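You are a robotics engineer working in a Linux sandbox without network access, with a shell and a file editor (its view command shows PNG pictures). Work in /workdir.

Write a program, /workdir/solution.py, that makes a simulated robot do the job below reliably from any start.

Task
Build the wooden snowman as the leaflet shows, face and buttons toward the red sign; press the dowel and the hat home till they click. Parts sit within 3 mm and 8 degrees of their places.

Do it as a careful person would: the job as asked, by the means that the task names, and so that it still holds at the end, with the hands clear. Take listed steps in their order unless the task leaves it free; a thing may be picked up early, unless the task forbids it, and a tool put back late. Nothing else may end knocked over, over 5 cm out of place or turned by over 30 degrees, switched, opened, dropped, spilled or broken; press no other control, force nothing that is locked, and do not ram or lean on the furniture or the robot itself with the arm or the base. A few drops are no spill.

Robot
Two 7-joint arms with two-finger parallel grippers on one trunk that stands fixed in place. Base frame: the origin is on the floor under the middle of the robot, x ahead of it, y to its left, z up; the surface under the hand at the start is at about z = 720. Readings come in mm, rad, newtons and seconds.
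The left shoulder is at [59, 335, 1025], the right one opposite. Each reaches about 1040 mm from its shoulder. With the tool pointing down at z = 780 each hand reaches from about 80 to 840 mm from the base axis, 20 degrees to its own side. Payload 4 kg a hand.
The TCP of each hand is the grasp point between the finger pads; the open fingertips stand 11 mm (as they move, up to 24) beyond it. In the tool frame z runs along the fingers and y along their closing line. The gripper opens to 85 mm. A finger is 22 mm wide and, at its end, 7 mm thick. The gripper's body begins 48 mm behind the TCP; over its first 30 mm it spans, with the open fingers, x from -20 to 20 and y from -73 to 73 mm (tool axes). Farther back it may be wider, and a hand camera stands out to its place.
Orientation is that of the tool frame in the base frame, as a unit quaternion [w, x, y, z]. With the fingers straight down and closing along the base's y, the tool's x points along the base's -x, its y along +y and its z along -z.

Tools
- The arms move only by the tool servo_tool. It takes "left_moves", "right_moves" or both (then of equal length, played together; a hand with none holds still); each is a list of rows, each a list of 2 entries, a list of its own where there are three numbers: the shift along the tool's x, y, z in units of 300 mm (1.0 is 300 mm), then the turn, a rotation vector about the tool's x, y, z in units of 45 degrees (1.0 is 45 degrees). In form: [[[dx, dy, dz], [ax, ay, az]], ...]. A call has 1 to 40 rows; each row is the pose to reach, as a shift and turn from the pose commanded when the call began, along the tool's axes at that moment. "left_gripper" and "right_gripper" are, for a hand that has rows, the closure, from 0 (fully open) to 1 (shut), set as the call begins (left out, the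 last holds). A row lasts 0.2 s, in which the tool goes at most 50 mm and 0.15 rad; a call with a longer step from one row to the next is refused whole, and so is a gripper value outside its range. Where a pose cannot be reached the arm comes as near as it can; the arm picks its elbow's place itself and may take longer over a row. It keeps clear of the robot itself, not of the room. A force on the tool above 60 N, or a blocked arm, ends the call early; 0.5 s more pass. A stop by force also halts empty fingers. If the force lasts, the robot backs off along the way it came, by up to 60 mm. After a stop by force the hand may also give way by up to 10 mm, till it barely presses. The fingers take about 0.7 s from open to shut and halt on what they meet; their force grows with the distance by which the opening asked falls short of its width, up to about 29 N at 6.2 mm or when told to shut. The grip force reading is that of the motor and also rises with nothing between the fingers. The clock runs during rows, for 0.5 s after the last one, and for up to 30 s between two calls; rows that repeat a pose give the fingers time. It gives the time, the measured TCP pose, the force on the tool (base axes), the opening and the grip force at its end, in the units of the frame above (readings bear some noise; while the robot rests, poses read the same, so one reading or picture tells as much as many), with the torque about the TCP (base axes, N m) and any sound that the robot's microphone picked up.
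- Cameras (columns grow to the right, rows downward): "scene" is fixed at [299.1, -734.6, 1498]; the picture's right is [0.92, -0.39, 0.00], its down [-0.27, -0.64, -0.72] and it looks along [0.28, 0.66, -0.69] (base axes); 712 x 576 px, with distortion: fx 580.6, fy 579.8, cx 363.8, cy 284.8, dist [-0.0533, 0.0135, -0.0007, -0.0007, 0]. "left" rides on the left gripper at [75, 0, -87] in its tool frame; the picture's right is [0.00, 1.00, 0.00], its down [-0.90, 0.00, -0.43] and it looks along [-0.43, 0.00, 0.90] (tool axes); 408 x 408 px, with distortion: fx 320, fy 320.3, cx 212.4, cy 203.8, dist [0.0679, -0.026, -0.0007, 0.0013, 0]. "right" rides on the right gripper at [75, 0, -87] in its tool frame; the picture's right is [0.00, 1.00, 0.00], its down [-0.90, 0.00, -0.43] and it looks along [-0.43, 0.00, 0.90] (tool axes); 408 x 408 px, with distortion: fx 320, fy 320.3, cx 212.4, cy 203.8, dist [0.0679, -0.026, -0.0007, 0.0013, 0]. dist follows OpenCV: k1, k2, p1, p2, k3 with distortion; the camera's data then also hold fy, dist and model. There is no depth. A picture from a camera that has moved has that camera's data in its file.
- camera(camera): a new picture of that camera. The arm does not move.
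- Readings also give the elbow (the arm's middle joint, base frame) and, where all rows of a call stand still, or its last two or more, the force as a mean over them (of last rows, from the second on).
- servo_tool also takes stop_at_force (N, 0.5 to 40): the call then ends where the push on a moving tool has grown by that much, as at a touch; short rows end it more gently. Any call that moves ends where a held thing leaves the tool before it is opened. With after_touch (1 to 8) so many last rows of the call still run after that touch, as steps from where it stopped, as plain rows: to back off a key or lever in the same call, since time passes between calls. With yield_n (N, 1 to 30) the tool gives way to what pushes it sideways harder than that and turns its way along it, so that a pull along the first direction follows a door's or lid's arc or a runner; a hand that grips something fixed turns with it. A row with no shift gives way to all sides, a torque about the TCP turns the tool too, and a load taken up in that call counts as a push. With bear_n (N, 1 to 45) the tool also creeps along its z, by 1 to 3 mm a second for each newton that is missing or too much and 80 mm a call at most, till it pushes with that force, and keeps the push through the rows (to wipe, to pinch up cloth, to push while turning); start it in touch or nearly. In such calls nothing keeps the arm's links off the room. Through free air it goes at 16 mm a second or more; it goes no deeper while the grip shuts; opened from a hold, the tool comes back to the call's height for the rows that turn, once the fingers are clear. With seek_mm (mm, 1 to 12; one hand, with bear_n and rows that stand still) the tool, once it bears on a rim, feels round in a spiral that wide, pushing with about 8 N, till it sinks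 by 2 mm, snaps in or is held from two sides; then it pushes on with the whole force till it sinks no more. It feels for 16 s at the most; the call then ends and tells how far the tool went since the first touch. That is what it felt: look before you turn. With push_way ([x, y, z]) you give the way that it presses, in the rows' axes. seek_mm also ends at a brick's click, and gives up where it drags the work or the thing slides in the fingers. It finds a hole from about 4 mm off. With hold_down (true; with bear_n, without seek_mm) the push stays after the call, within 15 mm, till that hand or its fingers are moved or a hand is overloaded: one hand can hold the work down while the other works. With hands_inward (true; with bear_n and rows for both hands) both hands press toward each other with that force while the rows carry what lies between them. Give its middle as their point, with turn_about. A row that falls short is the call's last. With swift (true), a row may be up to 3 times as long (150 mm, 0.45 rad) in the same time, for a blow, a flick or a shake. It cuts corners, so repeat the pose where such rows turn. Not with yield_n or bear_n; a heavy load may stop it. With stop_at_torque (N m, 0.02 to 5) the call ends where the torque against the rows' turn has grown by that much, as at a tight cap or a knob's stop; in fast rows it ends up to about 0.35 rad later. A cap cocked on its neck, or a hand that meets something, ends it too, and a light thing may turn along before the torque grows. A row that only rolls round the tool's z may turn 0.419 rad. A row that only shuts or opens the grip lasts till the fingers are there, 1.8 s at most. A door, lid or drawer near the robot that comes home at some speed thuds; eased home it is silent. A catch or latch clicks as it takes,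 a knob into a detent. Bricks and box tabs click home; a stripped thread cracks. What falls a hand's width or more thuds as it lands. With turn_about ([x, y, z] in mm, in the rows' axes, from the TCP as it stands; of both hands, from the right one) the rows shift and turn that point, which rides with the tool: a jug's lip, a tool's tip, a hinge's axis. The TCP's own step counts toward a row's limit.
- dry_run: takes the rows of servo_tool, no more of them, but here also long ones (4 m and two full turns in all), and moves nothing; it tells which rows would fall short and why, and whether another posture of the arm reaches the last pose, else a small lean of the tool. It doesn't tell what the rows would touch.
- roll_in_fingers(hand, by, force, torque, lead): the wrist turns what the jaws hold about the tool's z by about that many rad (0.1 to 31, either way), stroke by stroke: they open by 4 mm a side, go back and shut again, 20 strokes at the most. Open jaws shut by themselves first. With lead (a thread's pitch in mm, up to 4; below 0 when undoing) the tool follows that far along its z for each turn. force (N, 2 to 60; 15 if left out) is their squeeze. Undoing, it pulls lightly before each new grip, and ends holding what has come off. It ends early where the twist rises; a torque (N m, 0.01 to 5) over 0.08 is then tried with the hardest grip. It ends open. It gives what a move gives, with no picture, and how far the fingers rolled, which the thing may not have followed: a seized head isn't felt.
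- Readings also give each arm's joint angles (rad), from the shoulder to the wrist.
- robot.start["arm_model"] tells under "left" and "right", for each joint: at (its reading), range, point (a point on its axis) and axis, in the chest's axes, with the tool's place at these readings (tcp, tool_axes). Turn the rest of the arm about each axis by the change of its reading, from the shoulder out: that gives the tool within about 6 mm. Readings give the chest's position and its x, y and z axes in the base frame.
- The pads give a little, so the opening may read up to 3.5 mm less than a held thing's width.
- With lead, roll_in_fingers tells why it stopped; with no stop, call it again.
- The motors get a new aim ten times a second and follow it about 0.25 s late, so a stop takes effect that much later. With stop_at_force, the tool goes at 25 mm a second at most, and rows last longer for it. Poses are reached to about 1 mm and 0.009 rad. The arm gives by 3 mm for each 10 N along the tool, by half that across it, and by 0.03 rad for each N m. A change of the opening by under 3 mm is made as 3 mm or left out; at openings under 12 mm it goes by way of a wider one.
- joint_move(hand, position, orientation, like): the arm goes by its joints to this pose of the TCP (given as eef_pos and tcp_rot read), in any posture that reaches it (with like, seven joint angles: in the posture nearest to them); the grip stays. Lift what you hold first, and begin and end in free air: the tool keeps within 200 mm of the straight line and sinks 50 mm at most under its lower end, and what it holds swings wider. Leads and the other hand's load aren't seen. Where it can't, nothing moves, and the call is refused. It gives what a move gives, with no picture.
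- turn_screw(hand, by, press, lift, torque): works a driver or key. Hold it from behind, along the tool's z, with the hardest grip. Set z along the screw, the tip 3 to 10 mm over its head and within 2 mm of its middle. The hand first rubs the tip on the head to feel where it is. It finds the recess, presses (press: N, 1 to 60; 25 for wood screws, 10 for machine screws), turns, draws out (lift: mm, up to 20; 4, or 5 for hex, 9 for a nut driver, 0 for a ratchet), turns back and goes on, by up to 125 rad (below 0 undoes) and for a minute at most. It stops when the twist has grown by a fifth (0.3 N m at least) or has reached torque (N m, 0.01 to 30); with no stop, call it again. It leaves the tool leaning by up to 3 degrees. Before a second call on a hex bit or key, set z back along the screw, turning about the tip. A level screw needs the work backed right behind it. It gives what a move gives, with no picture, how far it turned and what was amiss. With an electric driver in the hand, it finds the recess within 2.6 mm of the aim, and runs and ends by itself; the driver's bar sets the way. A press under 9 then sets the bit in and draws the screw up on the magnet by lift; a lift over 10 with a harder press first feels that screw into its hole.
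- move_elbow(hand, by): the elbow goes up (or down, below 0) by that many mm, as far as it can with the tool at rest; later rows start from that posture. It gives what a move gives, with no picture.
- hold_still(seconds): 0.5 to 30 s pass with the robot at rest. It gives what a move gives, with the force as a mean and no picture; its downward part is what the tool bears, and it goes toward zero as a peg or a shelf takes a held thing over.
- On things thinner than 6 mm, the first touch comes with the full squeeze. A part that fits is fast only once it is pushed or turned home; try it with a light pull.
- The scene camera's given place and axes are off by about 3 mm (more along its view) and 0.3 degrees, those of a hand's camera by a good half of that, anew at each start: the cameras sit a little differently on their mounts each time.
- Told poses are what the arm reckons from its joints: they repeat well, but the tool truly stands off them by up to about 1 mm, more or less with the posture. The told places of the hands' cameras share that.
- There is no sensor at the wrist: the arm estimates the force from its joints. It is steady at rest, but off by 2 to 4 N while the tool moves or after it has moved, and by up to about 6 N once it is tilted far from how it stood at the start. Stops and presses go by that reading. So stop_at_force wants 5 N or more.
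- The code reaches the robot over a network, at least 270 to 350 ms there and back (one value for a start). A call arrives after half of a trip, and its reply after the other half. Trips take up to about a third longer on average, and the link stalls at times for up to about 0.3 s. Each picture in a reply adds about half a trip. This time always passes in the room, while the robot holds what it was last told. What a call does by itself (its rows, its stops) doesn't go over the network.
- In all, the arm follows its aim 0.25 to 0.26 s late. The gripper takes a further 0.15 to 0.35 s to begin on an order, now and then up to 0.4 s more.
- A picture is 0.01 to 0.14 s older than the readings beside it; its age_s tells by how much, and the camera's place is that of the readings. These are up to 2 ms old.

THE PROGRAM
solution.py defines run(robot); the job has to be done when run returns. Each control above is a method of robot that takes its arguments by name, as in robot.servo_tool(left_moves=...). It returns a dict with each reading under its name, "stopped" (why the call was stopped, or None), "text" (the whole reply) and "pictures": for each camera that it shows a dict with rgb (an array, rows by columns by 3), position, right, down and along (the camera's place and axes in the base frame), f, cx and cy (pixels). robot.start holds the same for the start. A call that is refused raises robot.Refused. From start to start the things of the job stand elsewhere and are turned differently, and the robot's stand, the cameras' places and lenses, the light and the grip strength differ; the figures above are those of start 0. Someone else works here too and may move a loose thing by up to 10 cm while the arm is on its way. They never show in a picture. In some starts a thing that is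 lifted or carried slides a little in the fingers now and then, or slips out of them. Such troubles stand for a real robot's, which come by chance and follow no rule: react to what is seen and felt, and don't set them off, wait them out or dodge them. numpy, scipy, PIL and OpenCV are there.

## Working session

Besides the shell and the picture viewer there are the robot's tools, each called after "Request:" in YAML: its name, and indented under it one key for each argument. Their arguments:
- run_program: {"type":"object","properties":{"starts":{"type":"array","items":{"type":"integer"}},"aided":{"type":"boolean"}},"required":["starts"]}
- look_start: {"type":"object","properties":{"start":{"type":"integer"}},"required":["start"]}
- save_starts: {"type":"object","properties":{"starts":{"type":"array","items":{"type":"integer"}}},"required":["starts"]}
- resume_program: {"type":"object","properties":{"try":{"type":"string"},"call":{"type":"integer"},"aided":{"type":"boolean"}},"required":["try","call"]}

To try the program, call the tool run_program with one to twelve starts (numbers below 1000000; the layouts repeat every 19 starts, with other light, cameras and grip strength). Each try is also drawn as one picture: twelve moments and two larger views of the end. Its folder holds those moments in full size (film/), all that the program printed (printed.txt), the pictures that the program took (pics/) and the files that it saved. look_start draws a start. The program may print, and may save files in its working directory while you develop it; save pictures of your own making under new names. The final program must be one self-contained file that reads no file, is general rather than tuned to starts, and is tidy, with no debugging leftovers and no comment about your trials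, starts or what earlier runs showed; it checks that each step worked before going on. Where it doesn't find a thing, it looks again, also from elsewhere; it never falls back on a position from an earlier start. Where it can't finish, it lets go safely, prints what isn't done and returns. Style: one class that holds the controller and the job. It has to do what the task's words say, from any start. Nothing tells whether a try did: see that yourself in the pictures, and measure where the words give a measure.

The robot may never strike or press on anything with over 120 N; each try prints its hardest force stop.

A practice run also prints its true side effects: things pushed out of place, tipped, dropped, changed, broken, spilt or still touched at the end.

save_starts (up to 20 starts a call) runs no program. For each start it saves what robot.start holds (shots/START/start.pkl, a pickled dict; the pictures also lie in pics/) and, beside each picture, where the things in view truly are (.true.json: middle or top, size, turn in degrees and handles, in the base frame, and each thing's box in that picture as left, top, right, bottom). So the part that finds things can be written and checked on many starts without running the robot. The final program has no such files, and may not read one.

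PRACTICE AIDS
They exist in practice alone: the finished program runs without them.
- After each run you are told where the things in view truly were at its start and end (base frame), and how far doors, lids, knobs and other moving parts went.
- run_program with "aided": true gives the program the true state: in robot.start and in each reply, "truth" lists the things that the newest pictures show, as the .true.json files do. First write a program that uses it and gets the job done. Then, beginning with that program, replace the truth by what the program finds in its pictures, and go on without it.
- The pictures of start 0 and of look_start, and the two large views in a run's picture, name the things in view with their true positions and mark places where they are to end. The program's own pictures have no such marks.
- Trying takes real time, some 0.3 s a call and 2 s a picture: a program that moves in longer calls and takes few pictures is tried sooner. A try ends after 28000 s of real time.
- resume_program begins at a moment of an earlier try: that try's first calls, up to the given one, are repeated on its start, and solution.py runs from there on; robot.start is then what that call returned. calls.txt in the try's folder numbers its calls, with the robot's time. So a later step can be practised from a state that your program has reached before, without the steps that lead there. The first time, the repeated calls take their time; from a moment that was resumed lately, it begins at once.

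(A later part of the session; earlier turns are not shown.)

```bash
cd /workdir && cat src/e_motion.py
```

```text
# ---------------------------------------------------------------- the robot and its job

HIGH, SWING_HEIGHT = 970.0, 1060.0
TRIES = 12
SWEEP = 35.0
JOINT_STIFFNESS = 1.0e6


class SnowmanBuilder:
    """Controls both arms and builds the snowman step by step, checking each step by eye or by feel."""

    def __init__(self, robot):
        self.robot = robot
        self.readings = dict(robot.start)
        chest = pose(robot.start['chest position'], np.array(robot.start['chest axes']).T)
        self.arms = {hand: arm_of(robot.start['arm_model'][hand], chest) for hand in HANDS}
        self.aim = {hand: self.tool(hand) for hand in HANDS}
        self.slack = dict(self.aim)
        self.mount = {hand: MOUNT for hand in HANDS}
        self.gains = {hand: balance(robot.start['pictures'][hand]['rgb'], None) for hand in HANDS}
        self.held = {hand: None for hand in HANDS}
        self.where = {}
        self.rests = {}
        self.board = None
        self.leaflet = None
        self.calibrated = set()
        self.built = set()
        self.home = set()
        self.tried = []
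        self.prodded = set()
        self.handled = []

    # ------------------------------------------------------------ readings

    def tool(self, hand):
        rotation = Rotation.from_quat(np.roll(self.readings[hand + '_tcp_rot'], -1))
        return pose(self.readings[hand + '_eef_pos'], rotation.as_matrix())

    def joints(self, hand):
        return np.array(self.readings[hand + '_joint angles'])

    def opening(self, hand):
        return min(self.readings[hand + '_gripper_width'], FULL_OPENING)

    def force(self, hand):
        return np.array(self.readings[hand + '_ft_force'])

    def note(self, reply):
        """Takes in a reply with its sounds, and raises if a hand has lost what it held."""
        self.readings.update(reply)
        for sound in re.findall('snap|click|pop', ' '.join(re.findall('heard:.*', reply['text']))):
            if sound == 'pop':
                self.home.discard('crown' if 'crown' in self.home else 'dowel')
            else:
                self.home.add('crown' if 'dowel' in self.home else 'dowel')
        for hand, load in self.held.items():
            if load and self.opening(hand) < 0.5 * load.width:
                self.held[hand], self.aim[hand] = None, self.tool(hand)
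                raise RuntimeError(f'the {load.name} slipped out of the fingers')

    def picture(self, hand):
        picture = self.robot.camera(camera=hand)['pictures'][hand]
        self.gains[hand] = balance(picture['rgb'], self.gains[hand])
        return make_view(picture, hand, self.tool(hand), self.mount[hand], self.opening(hand), self.gains[hand])

    # ------------------------------------------------------------ room to move

    def gaps(self, points, ignore=()):
        """How far each point is from the nearest known thing on the table."""
        gap = np.full(points.shape[:-1], 1e3)
        things = {**{name: (PARTS[name], frame) for name, frame in self.where.items()}, **self.rests}
        for name, (part, frame) in things.items():
            if name not in ignore:
                gap = np.minimum(gap, distance_from(part, frame, points) + 2 * part.soft)
        if self.leaflet is not None:
            ahead, aside, up = np.moveaxis((points - place(self.leaflet)) @ self.leaflet[:3, :3], -1, 0)
            beyond_edge = np.maximum(abs(aside) - 230, up - 330)
            gap = np.minimum(gap, np.hypot(np.maximum(-ahead, 0), np.maximum(beyond_edge, 0)))
        return gap

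    def hand_balls(self, hand, opening=None):
        balls = gripper_balls(self.opening(hand) if opening is None else opening)
        if self.held[hand] is None:
            return balls
        return np.vstack([balls, balls_of(PARTS[self.held[hand].name], self.held[hand].grip)])

    def clearance(self, hand, joints, opening=None, ignore=()):
        """The least gap in each posture between an arm and the things, the table or the other arm."""
        points, radii = arm_balls(self.arms[hand], joints, self.hand_balls(hand, opening))
        gap = self.gaps(points, ignore) - radii
        gap = np.minimum(gap, points[..., 2] - radii - np.where(radii < 4, TABLE - 3, BOARD))
        if 'other arm' not in ignore:
            other = OTHER[hand]
            others, sizes = arm_balls(self.arms[other], self.joints(other), self.hand_balls(other))
            gap = np.minimum(gap, (norm(points[..., None, :] - others) - sizes).min(-1) - radii - 15)
        return gap.min(-1)

    # ------------------------------------------------------------ moving

    def servo(self, hand, path, opening=None, **options):
        """Sends the tool through these poses; tells whether it was let go all the way."""
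        while path:
            base = inverse(self.aim[hand])
            steps = list(itertools.takewhile(lambda step: norm(turn_of(step)) < 165, (base @ p for p in path[:40])))
            options[hand + '_moves'] = [[(place(s) / 300).tolist(), (turn_of(s) / 45).tolist()] for s in steps]
            if opening is not None:
                options[hand + '_gripper'] = float(np.clip(1 - opening / FULL_OPENING, 0, 1))
            reply = self.robot.servo_tool(**options)
            self.note(reply)
            if reply['stopped'] or 'short' in reply['text']:
                self.aim[hand] = self.tool(hand)
                if not (self.held[hand] and 'left the tool' in str(reply['stopped'])):
                    return False
                offsets = inverse(self.aim[hand]) @ np.array(path[:len(steps)])
                path = path[(norm(place(offsets)) + 5 * norm(turn_of(offsets))).argmin():]
            else:
                self.aim[hand], path = path[len(steps) - 1], path[len(steps):]
        return True

    def move(self, hand, goal, step=20, opening=None, rest=1, **options):
        return self.servo(hand, line(self.aim[hand], goal, step) + [goal] * rest, opening, **options)

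    def pace(self, hand):
        """The length of a row through free air."""
        return 30 if self.held[hand] else 45

    def set_opening(self, hand, opening):
        for _ in range(3):
            if self.servo(hand, [self.aim[hand]] * 2, opening):
                break

    def squeeze(self, hand, opening):
        """Shuts the fingers to an opening on something soft, and waits till they have settled."""
        self.servo(hand, [self.aim[hand]] * 2, opening)
        for _ in range(4):
            before = self.opening(hand)
            if self.servo(hand, [self.aim[hand]] * 2) and abs(self.opening(hand) - before) < 0.7:
                break

    def ready_fingers(self, hand, opening):
        """Opens or shuts empty fingers, after drawing them back from what they would touch."""
        widths = np.linspace(self.opening(hand), opening, 5)
        if min(self.clearance(hand, self.joints(hand), width) for width in widths) < 5:
            self.move(hand, self.aim[hand] @ pose(-Z * 50))
        self.set_opening(hand, opening)

    def give(self, hand, way):
        """How the tool shifts and turns for each newton that pushes it along a direction."""
        jac = jacobian(*forward(self.arms[hand], self.joints(hand)), 1)
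        change, fingers = jac @ jac[:3].T @ way / JOINT_STIFFNESS, self.tool(hand)[:3, 2]
        return np.r_[change[:3] + 0.15 * (way + fingers * (fingers @ way)), np.degrees(change[3:])]

    def push(self, hand, goal, way, limit, point=np.zeros(3), step=2.5, stay=False):
        """Moves along a direction to a pose in short steps, till a click or a force limit in N, and stays or eases off.

        A point of the tool is steered along its line against the arm's give. Tells how far short it ends."""
        def miss():
            return place(goal @ pose(point)) - place(self.tool(hand) @ pose(point))
        home, give, left = set(self.home), self.give(hand, way), miss() @ way
        soft = give[:3] @ way
        free_trim = place(self.aim[hand] @ pose(point)) - place(self.tool(hand) @ pose(point))
        load_trim, lag, blocked, going = np.zeros(3), 0.0, 0.0, True

        def aim(short, lag):
            at = moved(goal, free_trim + load_trim * lag - way * short)
            return nudged(at, give * lag / soft, np.eye(3))
        for _ in range(60):
            if left < 0.4 or lag > limit * soft or self.home > home or not going:
                break
            stride = min(step, left + 0.3)
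            depth, short = left - stride - lag, left - stride * (1 - blocked)
            going = self.move(hand, aim(short, short - depth), step=step + 2)
            before, left = left, miss() @ way
            lag, blocked = left - depth, np.clip(1.3 - 1.6 * (before - left) / stride, 0, 1)
            if lag < 3:
                free_trim = free_trim + 0.4 * (miss() - way * left)
            else:
                load_trim = load_trim + 0.4 * (miss() - way * left) / lag
        self.slack[hand] = aim(left, 0) if lag > 1.5 and going else self.aim[hand]
        if lag > 1.5 and going and not stay:
            self.move(hand, self.slack[hand], step=8)
        return left

    def way_up(self, hand, start, posture, height, is_free):
        """A free way from a pose up to a height, and its postures; None if the arm has none."""
        arm = self.arms[hand]
        inward = unit((arm.points[1] - place(start)) * [1, 1, 0])
        shapes = (height, 0), (height - 50, 120), (0, 120), (0, 220)
        for retreat, (knee, back) in itertools.product((0, 60, 140), shapes):
            clear = start @ pose(-Z * retreat)
            corners = [start, clear, raised(clear, knee), moved(raised(clear, height), inward * back)]
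            path = [start] + [at for one, other in zip(corners, corners[1:]) if (one != other).any()
                              for at in line(one, other, self.pace(hand))]
            joints = followed(arm, posture, path)
            if joints is not None and is_free(joints):
                return path, joints
        return None

    def routes(self, hand, goal, posture, is_free):
        """Ways to a pose, the lowest first; each is a list of legs (by joints or not, poses, postures)."""
        arm, start = self.arms[hand], self.aim[hand]
        for height in (0, max(place(start)[2], place(goal)[2]) + 40, HIGH, SWING_HEIGHT):
            ends = [self.way_up(hand, *end, height, is_free) for end in ((start, self.joints(hand)), (goal, posture))]
            if None in ends:
                continue
            (rise, risen), (sink, sunk) = ends[0], (part[::-1] for part in ends[1])
            for laps in (0, 1, -1):
                path = line(rise[-1], sink[0], self.pace(hand), laps) + sink[1:]
                crossed = followed(arm, risen[-1], path) if len(path) < 70 else None
                if crossed is not None:
                    yield [(False, rise[1:] + path, np.vstack([risen, crossed]))]
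            if height == SWING_HEIGHT:
                yield [(False, rise, risen), (True, sink[:1], sunk[:1]), (False, sink, sunk)]

    def go(self, hand, goal, opening=None, may_park=True, may_swing=True):
        """Brings the tool to a pose by a way that touches nothing; tells whether it got there."""
        if opening is not None and abs(opening - self.opening(hand)) > 5:
            self.ready_fingers(hand, opening)
        self.relax(hand)
        arm = self.arms[hand]
        (easy,), (room,) = postures(arm, [goal])
        at_ends = min(self.clearance(hand, easy, opening, ('other arm',)),
                      self.clearance(hand, self.joints(hand), opening))
        needed = min(12, 0.7 * at_ends, at_ends - 1.5)

        def is_free(joints):
            return self.clearance(hand, np.vstack([joints, (joints[1:] + joints[:-1]) / 2]), opening).min() >= needed
        best = None
        for legs in self.routes(hand, goal, easy, is_free):
            if not all(is_free(leg[2]) for leg in legs) or len(legs) > 1 and not may_swing:
                continue
            joints = np.vstack([leg[2] for leg in legs])
            rooms = joint_room(arm, joints)
            strain = max(0, abs(joints[-1] - easy)[:4].max() - 0.3) + 3 * max(0, min(room, 0.3) - rooms[-1]) \
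                + 5 * max(0, min(rooms[0], room, 0.2) - 0.03 - rooms.min())
            cost = len(joints) + 100 * strain + 30 * len(legs)
            if best is None or cost < best[0]:
                best = cost, legs
            if strain == 0 and len(joints) < 45:
                break
        if best is None:
            return may_park and self.park(OTHER[hand]) and self.go(hand, goal, opening, False)
        for by_joints, path, joints in best[1]:
            if by_joints and not self.swing_over(hand, path[0], joints[-1]):
                return self.go(hand, goal, opening, may_park, False)
            if not by_joints and not self.servo(hand, path + [path[-1]], opening):
                return False
        return True

    def relax(self, hand):
        """Turns joints that stand at their limits away from them, where there is room for that."""
        arm, joints = self.arms[hand], self.joints(hand)
        if joint_room(arm, joints) < 0.06:
            low, high = arm.limits[:, 0] + [0.25, 0.25, 0.25, 0.55, 0.25, 0.25, 0.25], arm.limits[:, 1] - 0.25
            way = np.linspace(joints, np.clip(joints, low, high), 8)
            gaps, frames = self.clearance(hand, way), forward(arm, way)[0]
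            if gaps.min() > min(5, gaps[0] - 1):
                self.servo(hand, list(self.aim[hand] @ inverse(frames[0]) @ frames))

    def swing_over(self, hand, goal, posture):
        """Moves an arm by its joints into another posture; tells whether it could."""
        orientation = np.roll(Rotation.from_matrix(goal[:3, :3]).as_quat(), 1)
        try:
            reply = self.robot.joint_move(hand=hand, position=place(goal).tolist(), orientation=orientation.tolist(),
                                          like=posture.tolist())
        except self.robot.Refused:
            return False
        self.note(reply)
        self.aim[hand] = self.tool(hand) if reply['stopped'] else goal
        return not reply['stopped']

    def park(self, hand):
        """Takes an empty hand out of the other one's way; tells whether it moved."""
        spot = np.array([430, SIDE[hand] * 430, HIGH + 30])
        if self.held[hand] or norm(place(self.aim[hand]) - spot) < 60:
            return False
        return self.go_to_best(hand, [(tool(spot, azimuth), 0) for azimuth in range(0, 360, 30)], may_park=False)

    def go_to_best(self, hand, choices, opening=None, margin=12, may_park=True):
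        """Goes to the best of several (pose, cost) that is in reach and clear; tells whether there was one."""
        if not choices:
            return False
        joints, room = postures(self.arms[hand], [goal for goal, _ in choices])
        costs = [cost for _, cost in choices] + 8 * abs(joints - self.joints(hand)).sum(-1) + cramp(room)
        idle = ('other arm',) if may_park and not self.held[OTHER[hand]] else ()
        usable = (room > 0.12) & (self.clearance(hand, joints, opening, idle) > margin)
        order = [i for i in np.argsort(costs) if usable[i]]
        return any(self.go(hand, choices[i][0], opening, may_park) for i in order[:8])

    def nearest_to(self, point, choices, opening, margin=12, hands=HANDS):
        """Brings the nearest empty hand that can to the best of several (pose, cost), and tells which it is."""
        for hand in sorted(hands, key=lambda side: norm(self.arms[side].points[1] - point)):
            if not self.held[hand] and self.go_to_best(hand, choices, opening, margin):
                return hand
        raise LookupError('no hand can get there')
```

```bash
cd /workdir && cat src/f_look.py
```

```text
    # ------------------------------------------------------------ finding the things

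    def look(self, target, eyes, distance=160, hands=HANDS, ignore=()):
        """A picture of a point from the best of some (direction, cost) that has a free line of sight."""
        choices = []
        for way, cost in eyes:
            gap = self.gaps(target + np.outer(np.linspace(30, distance, 14), way), ignore).min()
            eye = along(target + way * distance, -way)
            choices += [(eye @ turn(Z * roll) @ turn(X * -8) @ inverse(MOUNT), cost + 15 * max(0, 12 - gap))
                        for roll in range(0, 360, 30) if gap > 0]
        return self.picture(self.nearest_to(target, choices, FULL_OPENING, hands=hands))

    def unhidden(self, view, frame, ignore):
        """A view without the things that stand between its camera and a pose, and without the brim behind the crown."""
        eye = place(view.camera)
        solids = [solid for name, other in self.where.items() if name not in (*ignore, 'stand', 'dowel')
                  and norm(place(other) - eye) < norm(place(frame) - eye) for solid in solids_of(PARTS[name], other)]
        if 'crown' in ignore and 'brim' in self.built:
            solids += solids_of(PARTS['brim'], self.where['brim'])
        if 'dowel' in self.built and 'dowel' not in ignore:
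            above = (inverse(self.where['dowel']) @ frame)[2, 3] + 10
            solids += solids_of(cut(PARTS['dowel'], min(above, 70), 80), self.where['dowel'])
        return covered(view, solids, 3)

    def overview(self, round_number):
        """Pictures of the whole table from above, from other places in each round."""
        x, tilt = ((590, 25.5), (500, 25.5), (640, 45))[round_number % 3]
        views = []
        for hand, y in (('left', 330), ('right', -110), ('right', -370), ('left', 90)):
            goal = viewpoint(np.array([x, y, BOARD]), 450, tool((0, 0, 0), 0, tilt, 180))
            if self.go(hand, goal, None if self.held[hand] else FULL_OPENING):
                views.append(self.picture(hand))
        return views

    def survey(self, wanted):
        """Finds the loose things anew, and looks from elsewhere as long as one of the wanted ones is missing."""
        for round_number in range(3):
            views = self.overview(round_number)
            if self.leaflet is None:
                self.leaflet, self.board = leaflet_in(views), board_in(views)
            solids = [solid for name in self.built for solid in solids_of(PARTS[name], self.where[name])]
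            if self.leaflet is not None:
                solids.append(box(self.leaflet @ pose(Z * 100), 1, 215, 100))
            self.identify([covered(view, solids, 2) for view in views])
            if all(name in self.where for name in wanted):
                return
        raise RuntimeError('cannot see the ' + ' or the '.join(name for name in wanted if name not in self.where))

    def identify(self, views):
        """Gives each loose part the likeliest place that the views show and that no likelier part takes."""
        loose = [name for name in STEPS if name not in self.built]
        if 'stand' not in self.where:
            loose.append('stand')
        for name in loose:
            self.where.pop(name, None)
        for rank, least in ((0, 0.55), (1, 0.5), (0, 0.35), (1, 0.35)):
            found = [(score + 0.15 * (name in TWIGS and self.within_board(place(frame)) > 0), name, frame)
                     for name in loose if name not in self.where for model, frames in restings(name)[rank:rank + 1]
                     for score, frame in sightings(model, frames, views)]
            for score, name, frame in sorted(found, key=lambda entry: -entry[0]):
                taken = any(norm((place(frame) - place(self.where[other]))[:2]) < 18
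                            for other in loose if other in self.where)
                if score > least and name not in self.where and not taken:
                    self.where[name] = frame
        if all(name in loose and name in self.where for name in TWIGS):
            self.where.update(zip(TWIGS, sorted((self.where[name] for name in TWIGS), key=lambda frame: -frame[1, 3])))
        for name in RESTS:
            if name in self.where and name + ' rest' not in self.rests:
                self.note_rest(name)

    def within_board(self, point):
        """How far inside the board's edge a point lies."""
        return 100 if self.board is None else cv2.pointPolygonTest(self.board, (point[0], point[1]), True)

    def note_rest(self, name):
        """Notes what a part rests on as a thing to keep clear of."""
        (radius, half, height), frame = RESTS[name], self.where[name]
        self.rests[name + ' rest'] = shape('blue', radius, half, []), moved(frame, Z * (BOARD + height - frame[2, 3]))

    def stand_in(self, view):
        """The stand's pose in a view, turned as its sign tells; None if it isn't about where it was."""
        stand = self.where['stand']
        view = self.unhidden(view, stand, ('sign',))
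        yaws = range(-20, 21, 10) if 'sign' in self.where else range(0, 360, 10)
        sign, share = recognised(PARTS['sign'], [stand @ turn(Z * yaw) @ SIGN_AT for yaw in yaws], [view],
                                 [2, 2, 0.5, 0, 0, 5], 12)
        stand = along(place(stand), Z, (place(sign) - place(stand)) @ sign[:3, 0] * sign[:3, 0])
        stand, rim_share = recognised(PARTS['stand'], [stand], [covered(view, solids_of(PARTS['sign'], sign), 6)],
                                      [3, 3, 4, 0, 0, 0])
        return stand if share > 0.5 and rim_share > 0.7 else None

    def set_stand(self, stand):
        """Notes the stand's pose, and with it that of everything on it."""
        stand = pose((*place(stand)[:2], BOARD + PARTS['stand'].half), stand[:3, :3])
        change = stand @ inverse(self.where['stand'])
        for name, frame in self.where.items():
            if name in self.built or name in STEPS and self.is_mounted(name, frame):
                self.where[name] = change @ frame
        self.where['stand'], self.where['sign'] = stand, stand @ SIGN_AT

    def find_stand(self):
        """Measures where the stand is now and where its sign faces."""
        for attempt in range(3):
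            eyes = [(heading(180 + aside + 100 * attempt, rise), abs(aside) / 3 + abs(rise - 55))
                    for aside in range(-60, 61, 30) for rise in (40, 55, 70)]
            stand = self.stand_in(self.look(place(self.where['stand']), eyes, 230, ignore=('stand', 'sign', *STEPS)))
            if stand is not None:
                return self.set_stand(stand)
            found = sightings(PARTS['stand'], restings('stand')[0][1], self.overview(attempt))
            if found:
                self.set_stand(pose(place(found[0][1]), self.where['stand'][:3, :3]))
                del self.where['sign']
        raise RuntimeError('cannot see the stand with its sign')

    def calibrate(self, hand):
        """Measures how a camera sits on its hand, from pictures of the stand with the hand rolled four ways."""
        top = place(self.where['stand']) + Z * PARTS['stand'].half
        azimuth = bearing(top - self.arms[hand].points[1])
        views, stands = [], []
        for roll, distance in ((180, 240), (180, 150), (-70 * SIDE[hand], 150), (0, 150)):
            choices = [(viewpoint(top, distance + more, tool(top, azimuth, 25, roll + aside)), more + abs(aside))
                       for more in (0, 40) for aside in (0, -30, 30)]
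            if self.go_to_best(hand, choices):
                view = self.picture(hand)
                stand = self.stand_in(view)
                if stand is not None:
                    views.append(covered(view, solids_of(PARTS['sign'], stand @ SIGN_AT), 6))
                    stands.append(stand)
                    self.set_stand(stand)
        if len(views) < 3 or np.ptp(place(np.array(stands)), axis=0)[:2].max() > 12:
            raise RuntimeError(f'the {hand} camera did not get a steady sight of the stand')
        self.mount[hand], middle = fitted_mount(views, stands)
        self.set_stand(pose(middle, self.where['stand'][:3, :3]))
        self.calibrated.add(hand)

    def model(self, name, frame):
        """The model of as much of a part as shows at this pose."""
        part = PARTS[name]
        if name == 'dowel' and frame[2, 2] > 0.9:
            return STANDING_DOWEL
        if name in PLUGGED and self.is_mounted(name, frame):
            return cut(part, SOCKET_DEPTH - part.half, 99)
        return cut(part, 2 - part.half, part.half - 2) if part.colour == 'white' and name in self.built else part

    def under_head(self, name):
        return name == 'scarf' and 'head' in self.built

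    def on_rest(self, name, frame):
        part, height = PARTS[name], frame[2, 3]
        return bool(part.raised) and abs(height - BOARD - part.raised) < 3 and height - underside(part, frame) < 11

    def inspect(self, name, enough=1.0):
        """Measures a part's pose from two or more sides; tells whether it was there.

        A smaller share of its outline than usual may be enough."""
        part, frame = PARTS[name], self.where[name]
        mounted = self.is_mounted(name, frame)
        guesses = [pose(place(frame), way[:3, :3]) for _, ways in restings(name) for way in ways
                   if name != 'dowel' or abs(way[2, 2] - frame[2, 2]) < 0.5]
        if mounted:
            guesses = [frame @ turn(Z * yaw) for yaw in range(0, 360, 5 if name == 'scarf' else 360)]
        rise = 45 if part.colour == 'white' or name in ('dowel', 'crown') else 60
        if mounted:
            rise = 50 if name == 'scarf' else 25
        front = bearing(frame[:3, 0]) + TAILS * (name == 'scarf') if mounted and name in FACING else None
        views, sides, ignore = [], [], [name, name + ' rest'] + ['head'] * self.under_head(name)
        while True:
            eyes = [(heading(azimuth, up), abs(up - rise) + (0 if front is None else abs(wrapped(azimuth - front)) / 2))
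                    for azimuth in range(0, 360, 30) for up in (rise - 15, rise, rise + 15)
                    if all(45 < abs(wrapped(azimuth - side)) < (135 if len(sides) == 1 else 181) for side in sides)]
            view = self.look(place(frame), eyes, 140 + part.half, ignore=ignore)
            views.append(self.unhidden(view, frame, (name,)))
            sides.append(bearing(place(view.camera) - place(frame)))
            tilt = 0 if part.colour == 'white' else 6
            frame, share = recognised(self.model(name, frame), guesses, views, [3, 3, 4, tilt, tilt, 8],
                                      70 if name in TWIGS and not mounted else 30)
            lead = math.inf
            if name in TWIGS and share > 0.3:
                frame = forked(frame, views, [0] if mounted else [0, 180])
                frame, share = fit(self.model(name, frame), frame, views, [2, 2, 2, 3, 3, 3], reaches=(6, 4, 2.5, 1.5))
                share *= mounted or agreement(part, frame, views) > 0.5
            elif part.colour == 'white' and share > 0.3:
                ways = ALL_WAYS[:1 if name in self.built else 2 if mounted else None]
                frame, lead = likeliest_turn(part, pose(place(frame), self.where[name][:3, :3]), views, ways)
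                frame, share = fit(self.model(name, frame), frame, views, [1, 1, 1, 2, 2, 4], reaches=(4, 2.5, 1.5))
                front = None if part.round else bearing(frame[:3, 0])
            share -= 0.5 * max(0, 0.3 - agreement(self.model(name, frame), frame, views))
            self.trace(name, frame, share, lead, views)
            if share < (0.3 if len(views) == 1 else min(enough, part.sure)):
                return False
            if len(views) > 1 and lead > 1.0 or len(views) > 3:
                break
        self.where[name] = self.settled(name, banded(frame, views) if name == 'crown' and not mounted else frame)
        self.where.update({plug: self.seat(plug) for plug in PLUGGED if plug in self.built and HOSTS[plug] == name})
        if self.on_rest(name, self.where[name]):
            self.note_rest(name)
        return True

    def settled(self, name, frame):
        """A measured pose, made level and set on its support where it nearly is."""
        part, frame = PARTS[name], righted(name, frame)
        if self.is_mounted(name, frame) and name not in ('large ball', 'buttoned ball', 'scarf', 'head', 'brim'):
            return frame
        way = frame[:3, 2]
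        if name == 'dowel' and way[2] > 0.9:
            return moved(frame, way * (BOARD - underside(part, frame)))
        level = Z * np.sign(way[2]) if abs(way[2]) > 0.7 else unit(way * [1, 1, 0])
        if norm(swing(way, level)) < 5:
            frame = turned(frame, swing(way, level))
        if name in PLUGGED and abs(bearing(frame[2])) < 15:
            frame = along(place(frame), frame[:3, 2], Z)
        gaps = [height - underside(part, frame) for height in (TABLE, BOARD)]
        gaps += [BOARD + part.raised - frame[2, 3]] if part.raised else []
        gaps += [self.seat(name)[2, 3] - frame[2, 3]] if name in STACKED else []
        gap = min(gaps, key=abs)
        return moved(frame, Z * gap) if abs(gap) < (3.5 if name in PLUGGED else 2.5) else frame

    def locate(self, name):
        """Measures where a part is: where it was, or else on the snowman, or else anywhere on the table."""
        if name in self.where and self.inspect(name):
            return
        self.find_stand()
        self.where[name] = self.seat(name)
        if self.inspect(name):
            return
        if name not in self.built:
            self.survey([name])
            if self.inspect(name, 0.55):
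                return
        raise RuntimeError(f'cannot make out how the {name} lies')
```

```bash
cd /workdir && sed -n 1,330p src/g_job.py
```

```text
    # ------------------------------------------------------------ planning

    def seat(self, name):
        """The pose in which the leaflet shows a part."""
        if name in PLUGGED:
            host, way, distance = PLUGGED[name]
            return self.where[host] @ along(way * distance, way, Z)
        return self.where['stand'] @ pose(Z * STACKED[name])

    def is_mounted(self, name, frame):
        """Whether a part at this pose is in the stand, on the dowel or in its socket, home or not."""
        if name in PLUGGED and PLUGGED[name][0] not in self.built or name != 'dowel' and 'dowel' not in self.built:
            return False
        offset = inverse(self.seat(name)) @ frame
        return norm(place(offset)[:2]) < 10 and abs(offset[2, 2]) > 0.9 and place(offset)[2] > -6 \
            and self.depth(name, frame) > 0

    def depth(self, name, frame):
        """How far a part's leading end is past the mouth."""
        return (place(frame) - self.mouth(name)) @ self.way_in(name) + PARTS[name].half

    def mouth(self, name):
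        """Where a part's leading end meets what it goes onto or into."""
        host = HOSTS[name]
        way, reach = (PLUGGED[name][1], PARTS[host].radius) if name in PLUGGED else (Z, PARTS[host].half)
        return place(self.where[host] @ pose(way * reach))

    def way_in(self, name):
        return -self.seat(name)[:3, 2]

    def way_out(self, name, frame):
        """The straight shift that takes a part from a pose into free air."""
        if not self.is_mounted(name, frame):
            return frame[:3, 2] * 45 if name == 'dowel' and frame[2, 2] > 0.9 else Z * 25
        return self.mouth(name) - self.way_in(name) * (PARTS[name].half + 10) - place(frame)

    def grasps(self, name, frame):
        """The tool poses, in a part's frame, that take it as deep as the fingertips may go, and their costs."""
        part, mounted = PARTS[name], self.is_mounted(name, frame)
        on_rest = self.on_rest(name, frame)
        up, height = Z, frame[2, 3] - (BOARD if on_rest or mounted and name in PLUGGED else underside(part, frame))
        if name == 'scarf':
            up, height = frame[:3, 2], math.inf if self.under_head(name) else part.half
        corners = box(pose(), 11, part.radius + 12, 0)
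        tools, costs = [], []
        for hold, spare, cost in holds(name, on_rest, self.under_head(name)):
            hold = turn(Z * bearing(frame[2]) * (name in PLUGGED)) @ hold
            at = frame @ hold
            if at[2, 2] < (0.1 if mounted else -0.35) and abs(at[2, 1]) < 0.5:
                room = height + ((carried(at, corners) - place(frame)) @ up).min() - min(2, 0.06 * height)
                short = max(0, -room / max(-at[:3, 2] @ up, 0.1))
                if short < spare:
                    tools.append(hold @ pose(-Z * (short + fingertip(self.jaws(name)[0]))))
                    costs.append(cost + 60 / (spare + 2 - short) + 100 * abs(at[2, 1]))
        return np.array(tools).reshape(-1, 4, 4), np.array(costs)

    def rate(self, hand, name, frame, tools):
        """The cost of each way to hold a part at a pose and on the way out of it; infinite where it can't be done."""
        costs, at = np.full(len(tools), np.inf), frame @ tools
        fair = (at[:, 2, 2] < 0.2) & (abs(at[:, 2, 1]) < 0.95)
        if fair.any():
            at = at[fair]
            out = Z if name in self.built else self.way_out(name, frame)
            goals = np.concatenate([at, moved(at, out), at @ pose(-Z * 50)])
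            joints, room = postures(self.arms[hand], goals)
            gap = np.minimum(*(self.clearance(hand, joints, opening, (name, name + ' rest', 'other arm'))
                               for opening in self.jaws(name)))
            each = np.where((room > 0.15) & (gap > 0.3), cramp(room) + 2 * np.maximum(10 - gap, 0), np.inf)
            costs[fair] = each.reshape(3, -1).max(0)
        return costs

    def jaws(self, name):
        """The opening at which a part is held, and the one with which the fingers come and go."""
        part = PARTS[name]
        if self.under_head(name):
            return TAILS_WIDTH, TAILS_WIDTH + 8
        return part.width, 2 * part.radius + min(16, 2.5 * part.radius)

    def seats(self, name, hand):
        """The poses on the snowman to which a hand could bring a part next, with their costs."""
        part, seat, frame = PARTS[name], self.seat(name), self.where[name]
        if name in PLUGGED:
            return [(seat @ turn(Z * roll * SIDE[hand] * (name == 'nose')), 60 - roll) for roll in (60, 52)]
        if part.round:
            return [(seat @ turn(Z * yaw), 0) for yaw in range(0, 360, 30)]
        off = abs(turn_of(inverse(seat) @ frame)[2]) if self.is_mounted(name, frame) and frame[2, 2] > 0 else 360
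        yaws = [*range(-180, -30, 30), -30, -20, -10, 10, 20, *range(30, 180, 30)]
        return [(seat, 0)] + [(seat @ turn(Z * yaw), 100 + abs(yaw)) for yaw in yaws if abs(yaw) < off - 10]

    def stopovers(self, name):
        """The poses on the board from which a part may be easier to bring to its seat, with their costs."""
        frame = self.where[name]
        ways = [] if name == 'dowel' and frame[2, 2] > 0.9 else [pose(axes=frame[:3, :3])]
        roll = turn(Z * bearing(frame[2]) * (name in PLUGGED))
        if name in PLUGGED:
            ways = [along((0, 0, 0), X, Z) @ inverse(roll)]
        elif name != 'dowel':
            tipped = [turn(heading(bearing(frame[:3, 2]) + a) * 90) @ ways[0] for a in range(0, 360, 45)]
            ways += [pose()] + [way for way in tipped if way[2, 2] > frame[2, 2] + 0.7]
        for way in sorted(ways, key=lambda way: -way[2, 2]):
            for target in self.on_board(name, way):
                if name in (*PLUGGED, 'scarf'):
                    yield target, self.best_move(name, target @ roll, self.seats).cost
                else:
                    yield target, -200 * way[2, 2] - 60 * way[2, 0]

    def on_board(self, name, attitude):
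        """Poses of a part, tilted like this, at the two places in reach of both hands that lie most freely."""
        spots = np.array([(x, y, BOARD) for x in range(460, 620, 20) for y in range(-240, 241, 20)], float)
        room = np.minimum(self.gaps(spots + Z * 15), [2 * self.within_board(spot) for spot in spots])
        way = pose(axes=attitude[:3, :3])
        return [pose(spots[side][room[side].argmax()] - Z * underside(PARTS[name], way)) @ turn(Z * yaw) @ way
                for side in (spots[:, 1] > 0, spots[:, 1] < 0) for yaw in range(0, 360, 60)]

    def reluctance(self, poses, spread):
        """The cost of poses that are within so many mm and degrees of those tried before in this step."""
        offsets = [inverse(earlier) @ poses for earlier in self.tried]
        return 25 * sum(norm(place(offset)) + norm(turn_of(offset)) < spread for offset in offsets)

    def best_move(self, name, frame, targets):
        """The best hand and grip that bring a part from a pose to one of its targets, and that target."""
        best = Record(cost=np.inf)
        tools, costs = self.grasps(name, frame)
        if len(tools):
            costs = costs + self.reluctance(frame @ tools, 25)
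        for hand in HANDS:
            pick = costs + self.rate(hand, name, frame, tools)
            for target, cost in targets(name, hand):
                usable = np.flatnonzero(pick + cost < best.cost)
                totals = cost + pick[usable] + self.rate(hand, name, target, tools[usable])
                if totals.min(initial=np.inf) < best.cost:
                    grip = inverse(tools[usable[totals.argmin()]])
                    best = Record(cost=totals.min(), hand=hand, grip=grip, target=target)
        return best

    def plan(self, name):
        """How to bring a part to its seat, or else to a stopover; the cost is infinite if there is no way."""
        direct = self.best_move(name, self.where[name], self.seats)
        if direct.cost < SHAKY or name in self.built:
            return direct
        stopovers = list(self.stopovers(name))
        return min(direct, self.best_move(name, self.where[name], lambda *_: stopovers), key=lambda move: move.cost)

    # ------------------------------------------------------------ handling

    def take(self, name, hand, grip):
        """Takes hold of a part, after a last look that it is still there."""
        part, frame = PARTS[name], self.where[name]
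        self.tried.append(frame @ inverse(grip))
        if not self.go(hand, self.tried[-1] @ pose(-Z * 50), self.jaws(name)[1]):
            raise RuntimeError(f'there is no free way to the {name}')
        view = self.unhidden(self.picture(hand), frame, (name,))
        spread = [2, 2, 0.2, 0, 0, 0 if part.round else 1]
        seen, share = recognised(self.model(name, frame), [frame], [view], spread, 20)
        self.trace(name, seen, share, 0, [view])
        sight = unit(place(frame) - place(view.camera))
        across = np.cross(sight, np.cross(place(seen) - place(frame), sight))
        if share < 0.45 or norm(across) > 5:
            raise RuntimeError(f'the {name} is no longer where it was')
        seen = moved(frame, across * [0.5, 0.5, 0])
        at = seen @ inverse(grip)
        self.move(hand, at @ pose(-Z * 9), step=12)
        if self.push(hand, at, at[:3, 2], 3, step=5) > 4:
            self.draw_back(hand, name)
            raise RuntimeError(f'the fingers met something on their way to the {name}')
        self.grip(name, hand, seen)

    def grip(self, name, hand, frame):
        """Shuts the fingers on a part that lies between them."""
        width = self.jaws(name)[0]
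        if PARTS[name].soft:
            self.squeeze(hand, width - 1)
        else:
            self.set_opening(hand, 0)
        if not -5 < self.opening(hand) - width < 2:
            self.draw_back(hand, name)
            raise RuntimeError(f'the fingers missed the {name}')
        grip = inverse(self.tool(hand)) @ frame
        self.held[hand] = Record(name=name, grip=moved(grip, -Y * grip[1, 3]), width=self.opening(hand),
                                 taken_at=self.tool(hand))
        del self.where[name]

    def let_go(self, hand):
        """Opens the fingers and draws them back."""
        load, self.held[hand] = self.held[hand], None
        self.where[load.name] = self.tool(hand) @ load.grip
        self.draw_back(hand, load.name)

    def draw_back(self, hand, name):
        """Opens the fingers just wide enough for a part and takes them off it."""
        self.set_opening(hand, self.jaws(name)[1])
        self.move(hand, self.aim[hand] @ pose(-Z * 45), step=12)

    def see_load(self, hand, view):
        """Measures how the held part sits in the fingers, in a view from either hand; tells what share of it fits."""
        load, at = self.held[hand], self.tool(hand)
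        frame = at @ load.grip
        part = PARTS[load.name]
        if part.soft:
            part = squashed(part, load.grip[1, :3], self.opening(hand))
        elif load.name in PLUGGED and self.is_mounted(load.name, frame):
            part = cut(part, self.depth(load.name, frame) + 2 - part.half, 99)
        axes = along(place(frame), Z - at[:3, 1] * at[2, 1], np.cross(at[:3, 1], Z))[:3, :3]
        spread = [2, 0, 2, 0, 3, 0] if view.hand != hand else [0, 0.6, 0, 0, 0, 2] if load.name in PLUGGED \
            else [0.6, 0.6, 2, 1, 2, 3]
        seen, share = fit(part, frame, [view], spread, axes)
        if share < 0.7 and (load.name in STACKED or view.hand != hand):
            starts = [turned(frame, axes[:, 1] * angle, place(at) + axes[:, 2] * 10) for angle in range(-30, 31, 10)]
            fits = [fit(part, match(part, start, view, 30, level=False)[1], [view], [4, 1, 4, 2, 6, 2], axes)
                    for start in starts]
            slid = max(fits, key=lambda entry: entry[1])
            if slid[1] > max(0.55, share + 0.12) and (view.hand == hand or self.confirms(hand, part, slid[0])):
                seen, share = slid
        self.trace(load.name, seen, share, 0, [view], part)
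        if share > 0.45:
            load.grip = inverse(at) @ seen
        return share

    def confirms(self, hand, part, frame):
        """Whether a hand's own camera shows the part that it holds at this pose."""
        return fit(part, frame, [self.picture(hand)], [0.7, 0.7, 0.7, 1.5, 1.5, 1.5], reaches=(4, 2.5, 1.5))[1] > 0.65

    def hover(self, hand, target, elsewhere):
        """Brings the held part near its target, to where the hand's camera sees past it to the mouth."""
        load = self.held[hand]
        part, mouth = PARTS[load.name], self.mouth(load.name)
        at = moved(target, self.way_out(load.name, target)) @ inverse(load.grip)
        shifts = np.array(list(itertools.product(range(-60, 61, 12), range(-60, 61, 12), (0, 20, 40))))
        shifts = np.concatenate([shifts - at[:3, 2] * back for back in (0, 60, 120)])
        sights = (mouth - place(at) - shifts) @ at[:3, :3] - CAMERA_AT
        between = CAMERA_AT + sights[:, None] * np.linspace(0.3, 1, 24)[:, None]
        balls = gripper_balls(self.opening(hand))
        if load.name == 'scarf':
            balls = np.vstack([balls, [[*tail.mean(0), 10] for tail in solids_of(part, load.grip)[1:]]])
        gap = np.minimum(distance_from(part, load.grip, between),
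                         (norm(between[..., None, :] - balls[:, :3]) - balls[:, 3]).min(-1) - 2)
        if load.name in PLUGGED:
            gap = np.minimum(gap, 6 + self.gaps(carried(at, between) + shifts[:, None], (HOSTS[load.name],)))
        off_centre = np.degrees(np.arccos(unit(sights) @ CAMERA_WAY))
        usable = (gap.min(-1) > 9) & (off_centre < 26)
        if elsewhere:
            usable &= norm(place(at) + shifts - place(self.aim[hand])) > 30
        end_on = (unit(sights) @ at[2, :3] < -0.91) & (HOSTS[load.name] == 'dowel')
        costs = np.where(usable, norm(shifts) + off_centre + 60 * end_on, np.inf)
        choices = [(moved(at, shifts[i]), costs[i]) for i in np.argsort(costs)[:120] if usable[i]]
        if not self.go_to_best(hand, choices, margin=5):
            raise RuntimeError(f'there is no free way to the snowman with the {load.name}')

    def see_host(self, host, view, least):
        """Measures the stand and a part on it in a view; tells whether at least this share of that part fitted."""
        for name in dict.fromkeys(('stand', host)):
            frame = self.where[name]
            model = DOWEL_TOP if name == 'dowel' else self.model(name, frame)
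            top = frame @ pose(Z * model.half)
            spread = [2, 2, 0.3, 1, 1, 3] if model.colour == 'white' else [2, 2, 0.3, 0, 0, 0]
            seen, share = recognised(model, [frame], [self.unhidden(view, top, (name,))], spread, 12)
            self.trace(name, seen, share, 0, [view], model)
            if share < least and name == host:
                return False
            if name == 'dowel':
                foot = place(self.seat(name) @ pose(-Z * model.half))
                way = unit(place(seen @ pose(Z * model.half)) - foot)
                self.where[name] = along(foot + way * model.half, way)
            elif name == host and name != 'stand':
                self.where[name] = seen
            elif share > 0.6:
                self.set_stand(seen)
        return True

    def sight(self, hand, attitude=pose()):
        """Measures the held part and what it goes onto or into; if need be from elsewhere, or after a search."""
        load = self.held[hand]
        for attempt, least in enumerate((0.78, 0.72, 0.66, 0.6)):
            if attempt == 2:
                self.go(hand, moved(load.taken_at, Z * 120))
                self.find_stand()
            self.hover(hand, self.seat(load.name) @ attitude, attempt % 2)
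            view = self.picture(hand)
            if self.see_load(hand, view) <= 0.45 and load.name in STACKED:
                raise RuntimeError(f'cannot see how the {load.name} sits in the fingers')
            view = covered(view, solids_of(PARTS[load.name], view.tool @ load.grip), 4)
            if self.see_host(HOSTS[load.name], view, least):
                return
        raise RuntimeError(f'cannot see the {HOSTS[load.name]}')

    def insert(self, hand, target):
        """Brings the held part onto the dowel or into the stand, trying around the place seen if it meets the rim."""
        load = self.held[hand]
        name, attitude = load.name, inverse(self.seat(load.name)) @ target
        tight = name in PRESSED
        for ahead, aside in ((0, 0), (-1.3, 0), (1.3, 0), (0, 1.3), (0, -1.3), (-2.6, 0), (2.6, 0), (0, 0)):
            self.sight(hand, attitude)
            target, way = self.seat(name) @ attitude, self.way_in(name)
            home = target @ inverse(load.grip)
            across = home[:3, 1]
            entry = moved(home, self.way_out(name, target) + aside * across + ahead * np.cross(across, way))
            lead = place(inverse(home) @ moved(target, way * PARTS[name].half))
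            self.move(hand, moved(entry, -way * 3), step=12)
            self.push(hand, moved(entry, way * 16), way, {'dowel': 16, 'crown': 8}.get(name, 4), lead)
            if PARTS[name].soft and (self.see_load(hand, self.picture(hand)) < 0.6
                                     or (self.tool(hand) @ load.grip)[2, 2] < 0.97):
                self.move(hand, moved(entry, -way * 15), step=6)
                raise RuntimeError(f'the {name} has tipped in the fingers')
            self.trace_push(name, 6 - self.depth(name, self.tool(hand) @ load.grip))
            if self.depth(name, self.tool(hand) @ load.grip) > 3:
                if tight:
                    self.push(hand, moved(home, way * 2), way, 16)
                else:
                    self.move(hand, moved(home, -way * min(7, (place(home) - place(entry)) @ way - 16)), step=6)
                    self.push(hand, home, way, 3, step=4)
                self.trace_push(name, -self.depth(name, self.tool(hand) @ load.grip))
                if self.depth(name, self.tool(hand) @ load.grip) > 7:
                    return
            self.move(hand, entry, step=6)
        raise RuntimeError(f'the {name} does not go in')

    def watch(self, hand):
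        """Measures the held part and its host with the other hand's camera, from the side."""
        load = self.held[hand]
        host, way = HOSTS[load.name], self.way_in(load.name)
        best_rise = 25 if load.name == 'nose' else 5
        eyes = [(heading(bearing(way) + side * aside, rise), 1.5 * abs(aside - 95) + abs(rise - best_rise))
                for side in (1, -1) for aside in range(65, 126, 10) for rise in (5, 15, 25, 35, 45)]
        view = self.look(self.mouth(load.name), eyes, 140, [OTHER[hand]], (host,))
        view = covered(view, [carried(self.tool(hand), solid) for solid in finger_solids(self.opening(hand))], 4)
        if self.see_load(hand, self.unhidden(view, self.tool(hand) @ load.grip, ())) <= 0.45:
            raise RuntimeError(f'cannot see how the {load.name} sits in the fingers')
        frame, sides = self.where[host], self.model(host, self.where[host])
        view = self.unhidden(covered(view, solids_of(PARTS[load.name], self.tool(hand) @ load.grip), 4), frame, (host,))
```

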